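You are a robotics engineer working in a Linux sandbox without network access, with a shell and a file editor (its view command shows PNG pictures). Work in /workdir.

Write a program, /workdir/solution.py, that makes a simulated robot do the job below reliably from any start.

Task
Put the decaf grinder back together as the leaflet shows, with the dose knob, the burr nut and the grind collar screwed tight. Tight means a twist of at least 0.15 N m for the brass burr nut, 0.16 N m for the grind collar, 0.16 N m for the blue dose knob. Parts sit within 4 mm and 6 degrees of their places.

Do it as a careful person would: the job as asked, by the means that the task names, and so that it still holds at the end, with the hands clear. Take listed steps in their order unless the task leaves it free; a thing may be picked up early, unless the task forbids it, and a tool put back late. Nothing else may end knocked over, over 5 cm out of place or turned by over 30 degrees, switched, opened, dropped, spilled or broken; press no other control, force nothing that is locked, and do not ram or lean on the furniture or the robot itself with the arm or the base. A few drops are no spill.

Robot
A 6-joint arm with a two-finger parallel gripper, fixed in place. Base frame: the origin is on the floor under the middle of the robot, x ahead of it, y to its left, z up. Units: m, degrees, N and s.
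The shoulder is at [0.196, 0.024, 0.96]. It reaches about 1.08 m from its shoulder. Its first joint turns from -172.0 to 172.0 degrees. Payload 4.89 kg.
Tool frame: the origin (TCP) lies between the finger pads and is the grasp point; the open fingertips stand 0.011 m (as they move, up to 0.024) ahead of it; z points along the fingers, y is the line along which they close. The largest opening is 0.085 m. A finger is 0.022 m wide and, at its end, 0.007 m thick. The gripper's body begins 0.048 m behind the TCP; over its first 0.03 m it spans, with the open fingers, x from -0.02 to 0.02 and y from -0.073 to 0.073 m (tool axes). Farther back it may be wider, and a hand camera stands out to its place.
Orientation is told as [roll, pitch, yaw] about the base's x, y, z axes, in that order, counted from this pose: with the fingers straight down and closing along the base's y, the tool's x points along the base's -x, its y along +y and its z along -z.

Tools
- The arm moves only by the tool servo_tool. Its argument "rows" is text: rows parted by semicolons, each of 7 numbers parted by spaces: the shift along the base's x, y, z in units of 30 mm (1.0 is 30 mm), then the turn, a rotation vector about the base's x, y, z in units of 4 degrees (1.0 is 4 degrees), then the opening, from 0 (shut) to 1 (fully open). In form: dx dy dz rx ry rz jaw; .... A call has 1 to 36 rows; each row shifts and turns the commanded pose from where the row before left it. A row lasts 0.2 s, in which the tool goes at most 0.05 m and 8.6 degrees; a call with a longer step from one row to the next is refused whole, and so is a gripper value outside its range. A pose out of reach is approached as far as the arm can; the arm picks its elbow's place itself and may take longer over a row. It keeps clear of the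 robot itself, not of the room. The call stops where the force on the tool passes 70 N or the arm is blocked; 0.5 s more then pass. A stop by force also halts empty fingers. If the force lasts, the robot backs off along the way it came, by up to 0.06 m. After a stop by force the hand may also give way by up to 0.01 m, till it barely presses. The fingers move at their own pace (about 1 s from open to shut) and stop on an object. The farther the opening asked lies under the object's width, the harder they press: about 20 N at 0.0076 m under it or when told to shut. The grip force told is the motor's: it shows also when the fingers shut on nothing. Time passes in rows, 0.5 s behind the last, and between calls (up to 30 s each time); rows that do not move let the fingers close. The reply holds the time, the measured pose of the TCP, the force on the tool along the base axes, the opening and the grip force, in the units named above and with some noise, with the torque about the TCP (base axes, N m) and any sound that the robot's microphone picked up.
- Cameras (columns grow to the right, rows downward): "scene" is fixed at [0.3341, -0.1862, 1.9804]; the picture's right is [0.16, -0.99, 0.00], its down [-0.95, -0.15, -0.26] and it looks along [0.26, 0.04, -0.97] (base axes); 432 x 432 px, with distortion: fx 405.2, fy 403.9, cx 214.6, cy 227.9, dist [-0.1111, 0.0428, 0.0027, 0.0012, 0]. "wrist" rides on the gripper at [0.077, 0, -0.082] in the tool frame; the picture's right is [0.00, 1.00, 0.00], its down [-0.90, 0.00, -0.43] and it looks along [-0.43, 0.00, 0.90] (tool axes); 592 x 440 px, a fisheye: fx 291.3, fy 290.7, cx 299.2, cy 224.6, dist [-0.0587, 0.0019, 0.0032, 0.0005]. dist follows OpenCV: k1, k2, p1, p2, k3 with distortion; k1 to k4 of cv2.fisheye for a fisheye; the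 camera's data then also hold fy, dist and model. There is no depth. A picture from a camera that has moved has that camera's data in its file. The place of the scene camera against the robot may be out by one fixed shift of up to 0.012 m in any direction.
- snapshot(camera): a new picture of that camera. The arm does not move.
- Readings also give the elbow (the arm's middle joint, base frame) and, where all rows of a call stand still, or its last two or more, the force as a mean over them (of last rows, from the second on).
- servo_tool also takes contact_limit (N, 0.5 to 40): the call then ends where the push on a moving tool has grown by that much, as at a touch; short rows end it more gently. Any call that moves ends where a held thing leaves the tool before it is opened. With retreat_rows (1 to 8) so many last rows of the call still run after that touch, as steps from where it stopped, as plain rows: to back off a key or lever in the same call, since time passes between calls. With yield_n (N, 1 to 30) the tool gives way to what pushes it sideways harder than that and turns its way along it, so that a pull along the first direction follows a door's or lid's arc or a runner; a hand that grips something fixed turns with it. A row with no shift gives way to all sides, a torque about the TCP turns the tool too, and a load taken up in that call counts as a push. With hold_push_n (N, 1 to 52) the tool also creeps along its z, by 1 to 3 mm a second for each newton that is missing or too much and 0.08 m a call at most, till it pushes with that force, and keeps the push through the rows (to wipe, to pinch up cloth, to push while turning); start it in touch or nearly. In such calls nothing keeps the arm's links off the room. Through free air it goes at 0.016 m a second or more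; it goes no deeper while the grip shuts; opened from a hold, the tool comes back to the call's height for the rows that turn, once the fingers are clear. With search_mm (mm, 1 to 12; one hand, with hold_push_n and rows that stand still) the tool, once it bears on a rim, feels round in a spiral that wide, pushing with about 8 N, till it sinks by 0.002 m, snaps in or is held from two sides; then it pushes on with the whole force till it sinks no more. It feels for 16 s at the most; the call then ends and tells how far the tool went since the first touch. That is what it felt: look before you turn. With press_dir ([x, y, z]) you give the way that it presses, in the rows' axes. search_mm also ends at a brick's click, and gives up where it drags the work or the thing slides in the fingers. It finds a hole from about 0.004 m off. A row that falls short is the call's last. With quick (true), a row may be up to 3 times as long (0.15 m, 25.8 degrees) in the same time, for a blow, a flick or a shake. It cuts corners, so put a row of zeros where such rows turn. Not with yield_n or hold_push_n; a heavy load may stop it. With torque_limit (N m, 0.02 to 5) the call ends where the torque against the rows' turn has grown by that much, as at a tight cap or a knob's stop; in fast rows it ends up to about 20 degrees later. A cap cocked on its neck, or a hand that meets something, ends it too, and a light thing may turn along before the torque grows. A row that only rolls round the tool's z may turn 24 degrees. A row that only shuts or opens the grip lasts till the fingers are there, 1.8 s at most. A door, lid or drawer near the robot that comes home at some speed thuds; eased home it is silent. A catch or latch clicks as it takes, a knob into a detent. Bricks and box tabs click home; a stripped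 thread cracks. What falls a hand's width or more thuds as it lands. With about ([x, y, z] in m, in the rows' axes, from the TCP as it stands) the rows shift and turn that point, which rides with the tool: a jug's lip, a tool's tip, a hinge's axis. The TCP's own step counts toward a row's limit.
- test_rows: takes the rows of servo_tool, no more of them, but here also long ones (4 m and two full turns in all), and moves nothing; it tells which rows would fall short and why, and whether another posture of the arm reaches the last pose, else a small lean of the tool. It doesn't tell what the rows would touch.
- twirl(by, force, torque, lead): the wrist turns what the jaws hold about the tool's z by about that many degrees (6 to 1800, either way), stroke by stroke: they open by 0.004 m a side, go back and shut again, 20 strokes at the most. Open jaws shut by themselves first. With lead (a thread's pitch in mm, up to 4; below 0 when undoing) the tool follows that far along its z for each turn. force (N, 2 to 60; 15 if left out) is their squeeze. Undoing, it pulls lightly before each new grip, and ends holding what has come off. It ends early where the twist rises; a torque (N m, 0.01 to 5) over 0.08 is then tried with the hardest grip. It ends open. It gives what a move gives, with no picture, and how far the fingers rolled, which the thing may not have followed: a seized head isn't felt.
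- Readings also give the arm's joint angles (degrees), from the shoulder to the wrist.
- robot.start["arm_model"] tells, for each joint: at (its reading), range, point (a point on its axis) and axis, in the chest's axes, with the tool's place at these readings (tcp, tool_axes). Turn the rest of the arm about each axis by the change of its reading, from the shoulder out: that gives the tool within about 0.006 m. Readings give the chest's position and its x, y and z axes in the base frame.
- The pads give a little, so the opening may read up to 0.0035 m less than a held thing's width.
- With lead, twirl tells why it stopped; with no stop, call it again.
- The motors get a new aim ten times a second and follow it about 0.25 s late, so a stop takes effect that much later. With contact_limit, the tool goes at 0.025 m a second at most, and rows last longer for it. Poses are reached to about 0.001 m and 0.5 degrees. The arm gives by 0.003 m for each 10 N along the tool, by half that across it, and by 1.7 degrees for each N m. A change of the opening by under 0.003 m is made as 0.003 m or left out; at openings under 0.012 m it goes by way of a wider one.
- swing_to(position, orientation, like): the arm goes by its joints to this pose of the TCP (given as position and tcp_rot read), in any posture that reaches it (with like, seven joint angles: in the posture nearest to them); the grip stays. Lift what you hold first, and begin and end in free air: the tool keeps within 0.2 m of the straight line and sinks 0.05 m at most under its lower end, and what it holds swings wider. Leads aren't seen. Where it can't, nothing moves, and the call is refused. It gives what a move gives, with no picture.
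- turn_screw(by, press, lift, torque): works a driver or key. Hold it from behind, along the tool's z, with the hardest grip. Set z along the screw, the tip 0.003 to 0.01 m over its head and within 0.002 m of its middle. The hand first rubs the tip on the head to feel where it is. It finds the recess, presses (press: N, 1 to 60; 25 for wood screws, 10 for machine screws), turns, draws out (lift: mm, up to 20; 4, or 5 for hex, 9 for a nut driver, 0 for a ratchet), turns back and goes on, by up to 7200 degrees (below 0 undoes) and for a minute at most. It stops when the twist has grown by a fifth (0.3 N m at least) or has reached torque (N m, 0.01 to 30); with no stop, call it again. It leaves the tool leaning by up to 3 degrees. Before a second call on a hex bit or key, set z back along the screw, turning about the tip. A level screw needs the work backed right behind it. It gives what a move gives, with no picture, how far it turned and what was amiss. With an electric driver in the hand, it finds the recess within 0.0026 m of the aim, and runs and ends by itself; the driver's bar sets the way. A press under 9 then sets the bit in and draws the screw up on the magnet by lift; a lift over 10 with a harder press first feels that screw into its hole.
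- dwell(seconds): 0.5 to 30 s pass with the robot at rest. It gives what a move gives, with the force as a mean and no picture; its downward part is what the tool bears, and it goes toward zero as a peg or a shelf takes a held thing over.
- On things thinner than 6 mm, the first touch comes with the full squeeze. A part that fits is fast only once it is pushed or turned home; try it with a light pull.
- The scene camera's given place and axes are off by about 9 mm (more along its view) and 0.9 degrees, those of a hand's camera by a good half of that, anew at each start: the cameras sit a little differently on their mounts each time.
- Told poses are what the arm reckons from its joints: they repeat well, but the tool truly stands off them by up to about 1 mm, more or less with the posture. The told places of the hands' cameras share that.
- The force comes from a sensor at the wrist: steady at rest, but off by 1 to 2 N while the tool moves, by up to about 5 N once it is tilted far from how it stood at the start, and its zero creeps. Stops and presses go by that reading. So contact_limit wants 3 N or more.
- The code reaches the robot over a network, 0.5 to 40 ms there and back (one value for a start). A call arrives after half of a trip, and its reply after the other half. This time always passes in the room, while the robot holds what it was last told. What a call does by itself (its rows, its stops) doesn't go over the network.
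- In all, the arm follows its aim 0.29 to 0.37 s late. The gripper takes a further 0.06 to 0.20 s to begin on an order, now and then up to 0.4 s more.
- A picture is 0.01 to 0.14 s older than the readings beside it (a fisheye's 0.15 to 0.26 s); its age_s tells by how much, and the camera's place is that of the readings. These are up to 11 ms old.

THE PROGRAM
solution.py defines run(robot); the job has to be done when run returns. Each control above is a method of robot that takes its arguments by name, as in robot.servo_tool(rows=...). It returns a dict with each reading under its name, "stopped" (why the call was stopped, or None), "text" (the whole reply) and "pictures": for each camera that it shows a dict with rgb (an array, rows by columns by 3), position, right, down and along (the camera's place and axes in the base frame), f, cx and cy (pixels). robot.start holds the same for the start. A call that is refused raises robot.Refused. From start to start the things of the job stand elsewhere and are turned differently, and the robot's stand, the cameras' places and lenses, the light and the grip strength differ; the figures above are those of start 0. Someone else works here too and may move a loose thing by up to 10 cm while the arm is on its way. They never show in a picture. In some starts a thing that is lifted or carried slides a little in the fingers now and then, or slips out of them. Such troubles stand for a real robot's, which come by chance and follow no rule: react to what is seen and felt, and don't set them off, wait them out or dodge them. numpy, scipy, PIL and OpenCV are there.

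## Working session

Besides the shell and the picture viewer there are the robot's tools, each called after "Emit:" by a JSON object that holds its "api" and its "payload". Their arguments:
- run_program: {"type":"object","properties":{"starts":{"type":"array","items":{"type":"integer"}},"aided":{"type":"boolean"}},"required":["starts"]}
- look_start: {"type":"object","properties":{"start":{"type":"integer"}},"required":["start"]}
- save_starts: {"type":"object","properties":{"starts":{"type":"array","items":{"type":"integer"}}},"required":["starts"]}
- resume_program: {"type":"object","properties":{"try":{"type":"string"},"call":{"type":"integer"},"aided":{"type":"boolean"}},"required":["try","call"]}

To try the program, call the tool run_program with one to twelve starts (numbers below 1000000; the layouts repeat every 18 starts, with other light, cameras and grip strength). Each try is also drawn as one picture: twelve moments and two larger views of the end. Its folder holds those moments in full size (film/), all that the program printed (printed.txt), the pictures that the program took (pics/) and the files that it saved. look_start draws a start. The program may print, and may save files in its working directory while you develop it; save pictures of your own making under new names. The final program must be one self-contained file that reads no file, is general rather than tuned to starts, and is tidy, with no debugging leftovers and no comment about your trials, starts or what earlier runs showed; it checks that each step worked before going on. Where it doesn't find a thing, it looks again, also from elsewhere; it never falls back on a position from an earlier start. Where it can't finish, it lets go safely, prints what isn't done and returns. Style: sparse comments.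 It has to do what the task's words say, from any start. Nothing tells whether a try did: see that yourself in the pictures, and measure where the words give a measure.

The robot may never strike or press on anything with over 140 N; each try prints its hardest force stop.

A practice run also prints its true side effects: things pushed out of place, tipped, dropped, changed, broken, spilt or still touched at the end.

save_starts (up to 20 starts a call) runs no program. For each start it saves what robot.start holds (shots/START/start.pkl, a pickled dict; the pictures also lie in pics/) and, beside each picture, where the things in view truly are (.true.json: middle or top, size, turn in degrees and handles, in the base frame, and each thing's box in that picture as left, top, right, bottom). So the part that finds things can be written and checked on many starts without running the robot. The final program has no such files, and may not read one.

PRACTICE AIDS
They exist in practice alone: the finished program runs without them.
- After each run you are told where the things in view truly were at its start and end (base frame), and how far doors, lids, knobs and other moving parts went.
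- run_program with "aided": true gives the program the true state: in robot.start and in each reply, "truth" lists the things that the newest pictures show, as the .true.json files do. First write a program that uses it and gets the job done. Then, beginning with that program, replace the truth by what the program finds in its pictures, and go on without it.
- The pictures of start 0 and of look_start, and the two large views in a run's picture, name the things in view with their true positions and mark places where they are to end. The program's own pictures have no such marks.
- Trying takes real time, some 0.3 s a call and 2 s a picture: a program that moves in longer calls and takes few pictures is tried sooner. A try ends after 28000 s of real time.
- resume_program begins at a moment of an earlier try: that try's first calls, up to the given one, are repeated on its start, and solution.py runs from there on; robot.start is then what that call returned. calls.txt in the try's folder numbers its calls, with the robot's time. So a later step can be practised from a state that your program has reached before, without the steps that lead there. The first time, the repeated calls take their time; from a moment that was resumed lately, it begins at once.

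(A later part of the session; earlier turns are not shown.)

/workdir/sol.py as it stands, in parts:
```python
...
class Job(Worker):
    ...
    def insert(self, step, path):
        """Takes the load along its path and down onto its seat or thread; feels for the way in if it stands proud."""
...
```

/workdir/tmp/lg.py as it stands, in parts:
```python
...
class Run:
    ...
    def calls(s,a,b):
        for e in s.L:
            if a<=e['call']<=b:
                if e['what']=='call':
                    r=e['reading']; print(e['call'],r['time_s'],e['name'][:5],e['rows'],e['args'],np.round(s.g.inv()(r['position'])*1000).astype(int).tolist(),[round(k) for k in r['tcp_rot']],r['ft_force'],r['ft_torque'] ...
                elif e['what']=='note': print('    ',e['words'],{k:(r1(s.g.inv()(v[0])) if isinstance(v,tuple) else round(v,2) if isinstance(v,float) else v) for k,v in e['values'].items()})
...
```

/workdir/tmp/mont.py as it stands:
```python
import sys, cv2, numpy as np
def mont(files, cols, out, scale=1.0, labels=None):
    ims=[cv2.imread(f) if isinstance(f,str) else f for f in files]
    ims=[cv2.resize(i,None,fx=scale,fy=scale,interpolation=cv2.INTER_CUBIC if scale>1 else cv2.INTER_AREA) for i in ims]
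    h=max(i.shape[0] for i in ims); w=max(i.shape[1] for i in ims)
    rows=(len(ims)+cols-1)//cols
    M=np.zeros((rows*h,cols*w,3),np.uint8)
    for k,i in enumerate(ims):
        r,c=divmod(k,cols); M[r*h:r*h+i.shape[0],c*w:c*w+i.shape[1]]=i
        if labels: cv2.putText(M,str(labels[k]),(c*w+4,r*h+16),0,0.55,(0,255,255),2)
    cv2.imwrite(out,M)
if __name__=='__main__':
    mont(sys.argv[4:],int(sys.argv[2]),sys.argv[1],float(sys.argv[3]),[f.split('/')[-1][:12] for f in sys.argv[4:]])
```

```bash
cd /workdir; python3 - <<'E'
import sys; sys.path.insert(0,'tmp')
from lg import *
for r in ('013_start49','013_start52','013_start38'):
    R=Run(r); c=[e['call'] for e in R.states if e['name']=='nut'][0]; print(r,c); R.calls(c+4,c+26)
E
```

```text
013_start49 146
     ('sight', 'nut') {'score': 0.79, 'newest': 0.79, 'pose': [-35.4, 192.1, 0.1], 'old': [-35.1, 191.7, 0.1], 'perched': False}
151 442.8 servo 2 {} [-35, 192, 55] [0, 0, 0] [0.5, -0.2, 0.3] [0.02, 0.06, -0.01] 33.9  
152 444.9 servo 7 {'contact_limit': 5} [-36, 192, 28] [0, 0, 0] [0.4, -0.4, 0.0] [0.05, 0.05, 0.0] 33.9  
153 446.1 servo 1 {} [-36, 192, 28] [0, 0, 0] [0.3, -0.6, 0.4] [0.08, 0.05, 0.01] 20.9  
     ('gripped', 'nut') {'pose': [-35.0, 191.8, 0.2], 'old': [-35.4, 192.0, 0.1], 'tool': [-35.4, 192.0, 27.5]}
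155 453.1 servo 30 {} [0, 0, 248] [0, 0, -15] [0.5, 0.0, 0.0] [0.0, 0.07, 0.01] 20.9  
     ('hover', 'nut') {'pose': [0.2, -0.2, 220.8], 'old': [0.2, -0.2, 220.7]}
157 454.2 servo 2 {} [0, 0, 248] [0, 0, -15] [0.4, 0.0, -0.1] [0.0, 0.06, 0.01] 20.9  
158 456.0 servo 5 {'contact_limit': 4} [0, 1, 231] [0, 0, -15] [0.0, -0.6, 0.5] [0.11, 0.03, 0.03] 20.3 stopped in row 5: the force on the tool changed by as much a 
     ('lowered', 'nut') {'height': np.float64(0.0), 'pose': [0.1, 0.2, 203.8]}
159 519.9 twirl 1 {'by': 1800, 'force': 20, 'torque': 0.24, 'lead': 1.25} [0, 0, 229] [0, 0, -165] [0.2, -0.3, -0.1] [0.03, 0.02, 0.0] 31.6  ['fingers rolled: 1050.0', 'strokes: 7']
     ('twirled', 'nut') {'rolled': 1050.0, 'why': '', 'pose': [-0.2, 0.6, 201.7]}
160 581.7 twirl 1 {'by': 1510.0, 'force': 20, 'torque': 0.24, 'lead': 1.25} [0, 0, 226] [0, 1, -164] [0.0, -0.4, -0.6] [0.04, -0.01, 0.0] 31.6  ['fingers rolled: 900.0', 'strokes: 6']
     ('twirled', 'nut') {'rolled': 900.0, 'why': '', 'pose': [-0.3, 0.5, 199.1]}
161 636.7 twirl 1 {'by': 610.0, 'force': 30, 'torque': 0.24, 'lead': 1.25} [0, 0, 225] [1, 1, -54] [0.7, -0.2, -0.5] [0.03, 0.09, 0.0] 31.9  ['fingers rolled: 610.0', 'strokes: 5']
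     ('twirled', 'nut') {'rolled': 610.0, 'why': '', 'pose': [-0.0, 0.2, 198.3]}
162 683.1 twirl 1 {'by': 400, 'force': 40, 'torque': 0.24, 'lead': 0.1} [0, 0, 226] [1, 0, -34] [-0.1, -0.4, -0.6] [0.06, -0.03, 0.01] 31.9  ['fingers rolled: 400.0', 'strokes: 6']
     ('twirled', 'nut') {'rolled': 400.0, 'why': '', 'pose': [0.4, -0.0, 198.8]}
163 684.4 servo 1 {} [0, 0, 226] [1, 0, -34] [0.1, -0.3, -0.4] [0.06, -0.05, 0.02] 20.9  
164 685.8 servo 13 {'contact_limit': 10} [0, 0, 226] [1, 0, -34] [-1.7, -0.2, -0.2] [0.03, 0.03, -0.04] 20.9 stopped in row 5: the force on the tool changed by as much a 
165 686.9 servo 1 {} [0, 0, 226] [2, 0, -34] [0.1, -0.3, -0.3] [0.04, 0.0, 0.01] 28.1  
166 688.8 servo 6 {} [-1, -1, 276] [2, 0, -34] [0.7, -0.6, -0.6] [0.09, 0.09, 0.01] 28.1  
167 691.3 servo 9 {} [-201, -150, 420] [0, 0, 0] [0.2, -0.3, -0.7] [0.04, 0.02, 0.0] 28.1  
013_start52 188
     ('sight', 'nut') {'score': 0.75, 'newest': 0.75, 'pose': [-55.4, 277.5, 0.1], 'old': [-55.4, 276.9, 0.1], 'perched': False}
193 489.8 servo 7 {'contact_limit': 5} [-55, 277, 28] [0, 0, 0] [-0.1, -0.6, 0.0] [0.08, 0.01, 0.0] 34.4  
194 491.2 servo 1 {} [-55, 277, 28] [0, 0, 0] [0.1, -0.6, -0.4] [0.08, 0.02, 0.0] 20.8  
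     ('gripped', 'nut') {'pose': [-55.3, 276.9, 0.1], 'old': [-55.4, 277.0, 0.1], 'tool': [-55.7, 277.0, 27.5]}
196 498.4 servo 31 {} [-1, 0, 248] [0, 0, -15] [0.2, -0.3, -0.3] [0.03, 0.04, 0.0] 20.8  
     ('hover', 'nut') {'pose': [0.1, -0.5, 220.8], 'old': [0.1, -0.5, 220.9]}
198 499.6 servo 2 {} [-1, 1, 248] [0, 0, -15] [0.3, -0.7, -0.4] [0.1, 0.05, 0.0] 20.8  
199 500.6 servo 2 {} [0, -1, 249] [0, 0, -15] [-0.1, -0.3, -0.7] [0.04, 0.01, -0.01] 20.8  
200 501.7 servo 2 {} [0, 0, 249] [0, 0, -15] [-0.1, -0.5, -0.8] [0.07, -0.01, 0.0] 20.8  
201 502.8 servo 2 {} [-1, 0, 249] [0, 0, -15] [0.0, -0.8, -0.5] [0.11, 0.02, 0.0] 20.8  
202 503.9 servo 2 {} [-1, 0, 249] [0, 0, -15] [0.2, -0.1, -0.3] [0.01, 0.05, 0.0] 20.8  
203 504.9 servo 2 {} [0, 1, 248] [0, 0, -15] [0.0, -0.2, -0.5] [0.0, 0.01, 0.01] 20.8  
204 506.6 servo 5 {'contact_limit': 4} [0, 0, 231] [0, 0, -15] [0.3, -0.7, -3.9] [-0.01, 0.05, -0.03] 20.8 stopped in row 5: the force on the tool changed by as much a 
     ('lowered', 'nut') {'height': np.float64(0.0), 'pose': [0.2, 0.0, 203.5]}
205 569.8 twirl 1 {'by': 1800, 'force': 20, 'torque': 0.24, 'lead': 1.25} [0, 0, 230] [0, 0, -165] [0.5, -0.4, 0.0] [0.04, 0.1, 0.0] 31.6  ['fingers rolled: 1050.0', 'strokes: 7']
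     ('twirled', 'nut') {'rolled': 1050.0, 'why': '', 'pose': [-1.0, -0.0, 202.2]}
206 630.8 twirl 1 {'by': 1510.0, 'force': 20, 'torque': 0.24, 'lead': 1.25} [0, 0, 227] [-1, 0, -165] [0.5, -0.2, 0.0] [0.03, 0.08, 0.0] 31.6  ['fingers rolled: 900.0', 'strokes: 6']
     ('twirled', 'nut') {'rolled': 900.0, 'why': '', 'pose': [-0.9, 0.1, 199.5]}
207 692.7 twirl 1 {'by': 610.0, 'force': 30, 'torque': 0.24, 'lead': 1.25} [0, 0, 226] [-1, 1, -68] [0.5, -0.4, -0.3] [0.04, 0.09, -0.01] 30.8  ['fingers rolled: 610.0', 'strokes: 7']
     ('twirled', 'nut') {'rolled': 610.0, 'why': '', 'pose': [-0.1, -0.1, 198.7]}
208 755.9 twirl 1 {'by': 400, 'force': 40, 'torque': 0.24, 'lead': 0.1} [0, 0, 226] [0, 2, -56] [0.2, -0.3, 0.1] [0.05, 0.03, -0.02] 31.6  ['fingers rolled: 339.0', 'strokes: 7']
     ('twirled', 'nut') {'rolled': 339.0, 'why': '', 'pose': [-0.1, 0.0, 198.6]}
209 757.2 servo 1 {} [0, 0, 226] [0, 2, -56] [-0.1, -0.1, 0.2] [0.08, 0.01, -0.01] 20.4  
210 758.6 servo 13 {'contact_limit': 10} [0, 0, 226] [0, 2, -56] [-1.1, -0.2, 0.1] [0.08, 0.22, 0.0] 20.4 stopped in row 5: the force on the tool changed by as much a 
211 759.7 servo 1 {} [0, 0, 226] [0, 2, -56] [0.4, -0.4, -0.1] [0.05, 0.07, -0.01] 27.6  
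212 761.6 servo 6 {} [1, -1, 276] [0, 2, -56] [0.3, -0.6, -0.3] [0.09, 0.06, -0.01] 27.6  
213 764.5 servo 11 {} [-200, -150, 420] [0, 0, 0] [0.5, -0.2, 0.2] [0.04, 0.1, -0.01] 27.6  
013_start38 165
     ('sight', 'nut') {'score': 0.81, 'newest': 0.81, 'pose': [-126.3, 454.4, 0.1], 'old': [-125.9, 454.3, 0.1], 'perched': False}
170 450.1 servo 2 {} [-126, 455, 55] [0, 0, 30] [1.0, -0.4, 0.3] [0.09, 0.13, -0.01] 34.0  
171 451.1 servo 2 {} [-127, 455, 55] [0, 0, 30] [0.8, -0.3, -0.5] [0.06, 0.09, -0.01] 34.0  
172 453.1 servo 7 {'contact_limit': 5} [-126, 454, 27] [0, 0, 30] [0.3, 0.1, -0.4] [0.0, 0.04, -0.02] 34.0  
173 454.5 servo 1 {} [-127, 454, 27] [0, 0, 30] [0.2, 0.3, 0.0] [-0.03, 0.02, -0.01] 20.7  
     ('gripped', 'nut') {'pose': [-126.0, 454.6, 0.1], 'old': [-126.3, 454.5, 0.1], 'tool': [-126.9, 454.2, 27.5]}
175 462.8 servo 36 {} [-2, 15, 252] [0, 0, 0] [0.9, 1.1, -0.8] [-0.14, 0.11, 0.0] 20.7  
176 465.0 servo 8 {} [-2, 0, 248] [0, 0, 0] [0.6, -0.3, -0.8] [0.08, 0.08, -0.01] 20.7  
     ('hover', 'nut') {'pose': [-0.8, -0.3, 220.5], 'old': [-0.8, -0.3, 220.7]}
178 466.1 servo 2 {} [-2, 0, 249] [0, 0, 0] [0.2, 0.3, -0.7] [0.0, 0.02, -0.01] 20.7  
179 467.1 servo 2 {} [-1, 0, 249] [0, 0, 0] [0.3, 0.3, -0.4] [-0.01, 0.02, -0.01] 20.7  
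180 468.8 servo 5 {'contact_limit': 4} [-1, 0, 231] [0, 0, 0] [0.3, 0.1, 0.6] [0.03, 0.02, 0.0] 20.7 stopped in row 5: the force on the tool changed by as much a 
     ('lowered', 'nut') {'height': np.float64(-0.0), 'pose': [0.3, 0.1, 203.0]}
181 532.2 twirl 1 {'by': 1800, 'force': 20, 'torque': 0.24, 'lead': 1.25} [0, 0, 227] [0, 1, -160] [0.6, 0.4, 0.0] [-0.03, 0.09, -0.01] 31.6  ['fingers rolled: 1060.0', 'strokes: 7']
     ('twirled', 'nut') {'rolled': 1060.0, 'why': '', 'pose': [-0.4, -0.0, 199.8]}
182 593.6 twirl 1 {'by': 1500.0, 'force': 20, 'torque': 0.24, 'lead': 1.25} [0, 2, 225] [0, 1, -160] [1.4, -0.3, -0.1] [0.04, 0.18, -0.02] 31.6  ['fingers rolled: 900.0', 'strokes: 6']
     ('twirled', 'nut') {'rolled': 900.0, 'why': '', 'pose': [-0.0, 1.2, 197.7]}
183 628.2 twirl 1 {'by': 600.0, 'force': 30, 'torque': 0.24, 'lead': 1.25} [0, 0, 225] [0, -1, -23] [0.7, 0.2, -0.4] [-0.01, 0.08, -0.01] 31.6 the twist at the wrist rose to the torque asked for ['fingers rolled: 204.0', 'strokes: 4', 'stopped: the twist at the wrist rose to the torque asked for']
     ('twirled', 'nut') {'rolled': 204.0, 'why': 'the twist at the wrist rose to the torque asked for', 'pose': [1.6, -0.5, 197.2]}
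184 629.7 servo 1 {} [0, 0, 225] [0, -1, -23] [0.9, 0.5, -0.3] [-0.04, 0.12, -0.02] 28.6  
185 631.5 servo 6 {} [-1, 0, 275] [0, -1, -23] [0.6, -0.1, -0.3] [0.03, 0.06, -0.01] 28.6  
     ('seen', 'nut') {'score': 0.55, 'there': 0.55, 'pose': [0.0, -0.0, 196.1], 'old': [0.0, 0.0, 196.0]}
187 632.4 servo 1 {} [-1, 0, 275] [0, -1, -23] [0.5, 0.1, -0.4] [0.01, 0.05, 0.0] 28.6  
188 637.1 servo 19 {} [-237, -86, 115] [0, 0, -108] [1.0, 0.0, 0.0] [0.05, 0.11, -0.02] 28.6  
190 639.6 servo 9 {} [-273, -70, 75] [0, 0, -63] [1.2, -0.3, -0.1] [0.08, 0.14, 0.0] 28.6  
```

```bash
cd /workdir && wc -l src/*.py && cat src/80_job.py
```

```text
  104 src/10_base.py
  186 src/20_shapes.py
   43 src/25_parts.py
  184 src/30_view.py
   49 src/40_grinder.py
  137 src/45_find.py
  275 src/47_scene.py
   72 src/50_arm.py
   76 src/55_hand.py
  102 src/58_grip.py
  255 src/60_plan.py
  271 src/70_work.py
  203 src/80_job.py
   12 src/90_run.py
 1969 total
class Step:
    """A step of the leaflet, in mm: the part, its seat and yaw in the grinder's frame, how far above the seat it meets
    its guide, how far above it may be let go, the part that it is centred on, and the turns and pitch of its thread."""

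    def __init__(self, name, seat, entry, yaw=0.0, slack=3.0, on=None, turns=0, pitch=0.0):
        self.name, self.kind, self.on = name, kind_of(name), on
        self.seat, self.entry, self.yaw, self.slack = vec(*seat) * MM, entry * MM, yaw, slack * MM
        self.turns, self.pitch, self.thread = turns, pitch, turns * pitch * MM


STEPS = [
    Step('pan', (-121, 0, 18), 4, slack=5),
    Step('star', (-120, 0, 95), 52, yaw=90),
    Step('sweeper', (-120, 0, 121), 26),
    Step('knob', (-120, 0, 137), 10, turns=6, pitch=1.25),
    Step('ring', (-120, 0, 95), 56),
    Step('doser lid', (-120, 0, 151.3), 5, on='ring'),
    Step('burr', (0, 0, 170.3), 37),
    Step('nut', (0, 0, 196), 11, turns=6, pitch=1.25),
    *[Step(f'spring {k + 1}', (*post[:2] / MM, 187.5), 23, slack=9) for k, post in enumerate(POSTS)],
    Step('carrier', (0, 0, 183.5), 27),
    Step('collar', (0, 0, 178), 60, turns=3, pitch=2.2),
    Step('pin', (0, -69, 150), 22),
    Step('hopper', (0, 0, 224), 13),
    Step('guard', (0, 0, 253), 72, on='hopper'),
    Step('hopper lid', (0, 0, 318.5), 5, on='hopper'),
]
HOVER = 14 * MM
TIGHT = 0.24
ATTEMPTS = 10


class Job(Worker):
    """Works through the leaflet."""

    def seat(self, step, yaw=0.0):
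        seat = self.scene.frame * Pose(step.seat, spin(UP, step.yaw + yaw))
        return Pose((*self.scene.things[step.on].pose.p[:2], seat.p[2]), seat.R) if step.on else seat

    def paths(self, step):
        """The ways, each with its cost, by which a part may come to its seat."""
        if step.kind == 'pan':
            seat = self.seat(step)
            over = lifted(seat, 12 * MM)
            entries = [(abs(a) / 30, over.moved(seat.R @ toward(a + 180) * 0.11)) for a in range(-90, 91, 30)]
            return [(cost, [lifted(entry, 0.02), entry, over, seat]) for cost, entry in entries]
        seats = [self.seat(step, yaw) for yaw in range(0, 360, PERIODS.get(step.kind, 15))]
        return [(drop / 2, [lifted(seat, step.entry + HOVER), lifted(seat, drop * MM + step.thread)])
                for seat in seats for drop in ((0, 4, 8) if step.kind == 'spring' else (0,))]

    def over_seat(self, step, pose):
        offset = pose.p - self.seat(step).p
        return norm(offset[:2]) < (60 if step.kind == 'pan' else 15) * MM and offset[2] > -8 * MM

    def fetch(self, step):
        """Takes up a part so that it can go to its seat, and returns the path there.

        If need be, the part or a neighbour in the way is first taken to a roomier spot.
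        """
        name, moved = step.name, []
        for _ in range(6):
            views = self.inspect(name)
            choice = self.planner.plan_fitting(name, self.paths(step), self.hand.pose, square=bool(step.turns))
            if choice:
                self.pick(choice[0], views)
                return choice[1]
            if not self.move_aside(name, views):
                others = (other for other in self.scene.neighbours(name, 0.07) if other not in moved)
                moved.append(next((other for other in others if self.move_aside(other, self.inspect(other))), None))
                if moved[-1] is None:
                    break
        self.disbelieve(name)
        raise Trouble('it cannot be gripped where it seems to be')

    def insert(self, step, path):
        """Takes the load along its path and down onto its seat or thread; feels for the way in if it stands proud."""
        hand, goal = self.hand, path[-1]
        if not self.over_seat(step, self.held):
            self.travel(self.holding_at(path[0]))
            self.check_load()
            hand.move(*map(self.holding_at, path[1:-1] or path[:1]), step=0.02, rest=1)
        for reach in (4, 7):
            hand.settle(self.holding_at(path[-2]), self.load.pose.p, (0.6 if self.load.shape.radius > 0.05 else 0.35) * MM)
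            self.lower(goal)
            self.note('lowered', step.name, height=self.held.p[2] - goal.p[2], pose=self.held)
            if self.held.p[2] - goal.p[2] > (1.5 if step.turns else 2.5) * MM:
                hand.send([STILL] * 2, hold_push_n=8, search_mm=reach, press_dir=[0, 0, -1])
                self.check_grip()
                self.note('searched', step.name, height=self.held.p[2] - goal.p[2], pose=self.held)
            miss = self.held.p - goal.p
            if miss[2] < step.slack and norm(miss[:2]) < 5 * MM:
                return
            hand.shift((path[-2].p[2] - self.held.p[2]) * UP, step=0.01, rest=3)
            self.check_grip()
            self.check_load()
        hand.move(*map(self.holding_at, path[-2::-1]), step=0.02)
        raise Trouble('it does not go down on its seat')

    def screw(self, step):
        """Screws the load down until the twist has risen to TIGHT; undoes it if that comes too soon."""
        hand, due, turned = self.hand, step.turns * 360, 0.0
        for force in (20, 20, 30, 40):
            ahead = max(due - turned, 0)
            rolled, why = hand.twirl(by=min(ahead + 400, 1800), force=force, torque=TIGHT,
                                     lead=step.pitch if ahead else 0.1)
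            turned += abs(rolled)
            self.note('twirled', step.name, rolled=rolled, why=why, pose=self.held)
            if 'rose to the torque' in why and turned > due - 400:
                return
        if turned < due - 400:
            hand.twirl(by=-min(turned + 540, 1800), force=40, lead=-step.pitch)
        hand.set_gap(0)
        if hand.shift((step.entry + HOVER) * UP, step=2 * MM, contact_limit=10) and self.gripping:
            self.release(self.seat(step), loose=False)
            raise GiveUp(f'the {step.name} is on its thread but not surely tight')
        raise Trouble('it does not take on its thread')

    def at_home(self, step, seat, pose):
        turn = wrap(pose.yaw - seat.yaw, PERIODS.get(step.kind, 1))
        middle = SHAPES[step.kind].middle
        return norm(pose(middle) - seat(middle)) < step.slack and abs(turn) < 4.5

    def seen_at(self, step, seat, views):
        """The part's pose if some pictures show it at about its seat."""
        shape = SHAPES[step.kind]
        for view in views:
            self.scene.unmask(view, step.name, Thing(step.kind, seat))
        if step.kind == 'spring':
            score = match_outline(shape, [seat], views, reach=3 * MM)[0]
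            self.note('seen', step.name, score=score, pose=seat, old=seat)
            return seat if score > (0.62 if len(views) == 1 else 0.45) else None
        pose = refine(shape, seat, views)
        score, seated = (likeness(shape, k, views, TRUST) for k in (pose, seat))
        self.note('seen', step.name, score=score, there=seated, pose=pose, old=seat)
        if max(score, seated) < 0.27:
            return None
        return pose if self.at_home(step, seat, pose) or score > 1.15 * seated else seat

    def confirm(self, step, seat):
        """Looks whether a part that was felt to be home has stayed there."""
        things, name = self.scene.things, step.name
        placed, pose = things[name], self.seen_at(step, seat, [self.look()])
        if not (pose and self.at_home(step, seat, pose)):
            pose = self.seen_at(step, seat, self.views_of(placed, 3))
        if pose is None:
            self.last_seen[name] = things.pop(name).centre
            if self.locate(name, everywhere=False) and not self.at_home(step, seat, things[name].pose):
                raise Trouble('it has not stayed on its seat')
            things[name] = placed
        elif self.at_home(step, seat, pose):
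            placed.pose = pose
        elif not step.turns:
            things[name] = Thing(step.kind, pose, perched=True)
            raise Trouble('it sits off its place')

    def recover(self, step):
        """Frees the hand after trouble."""
        if self.gripping:
            self.put_aside()
        elif self.load:
            self.note_loss(step)
        else:
            self.withdraw(self.hand.span)

    def note_loss(self, step):
        lost, load, self.load = self.held, self.load, None
        self.last_seen[load.name] = lost.p
        if load.name == step.name and self.over_seat(step, lost):
            below = Pose((*lost.p[:2], self.seat(step).p[2] + step.thread), spin(UP, lost.yaw))
            self.scene.things[step.name] = Thing(step.kind, below, perched=True)
        self.withdraw(load.hold.free)
        if load.name != step.name:
            self.inspect(load.name)

    def fit(self, step):
        """Does a step, starting it anew where it goes wrong."""
        self.planner.fumbled.clear()
        for attempt in range(ATTEMPTS):
            try:
                if attempt:
                    self.recover(step)
                path = self.fetch(step)
                self.insert(step, path)
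                if step.turns:
                    self.screw(step)
                seat = Pose(self.seat(step).p, path[-1].R)
                self.release(seat, loose=False)
                return self.confirm(step, seat)
            except (Trouble, self.hand.robot.Refused) as trouble:
                print(f'{step.name}: {trouble}')
        raise GiveUp(f'the {step.name} could not be fitted')

    def stand_clear(self):
        """Puts down what the hand still holds and takes the hand away from the grinder."""
        with contextlib.suppress(Trouble, GiveUp):
            if self.gripping:
                self.put_aside()
        if self.gripping:
            self.hand.shift(-0.3 * UP, step=5 * MM, contact_limit=4)
            self.release(self.held, loose=True)
        self.load = None
        with contextlib.suppress(Trouble):
            self.travel(within_reach(self.scene.frame * Pose((-0.2, -0.15, 0.42), tool_axes(0))))
```

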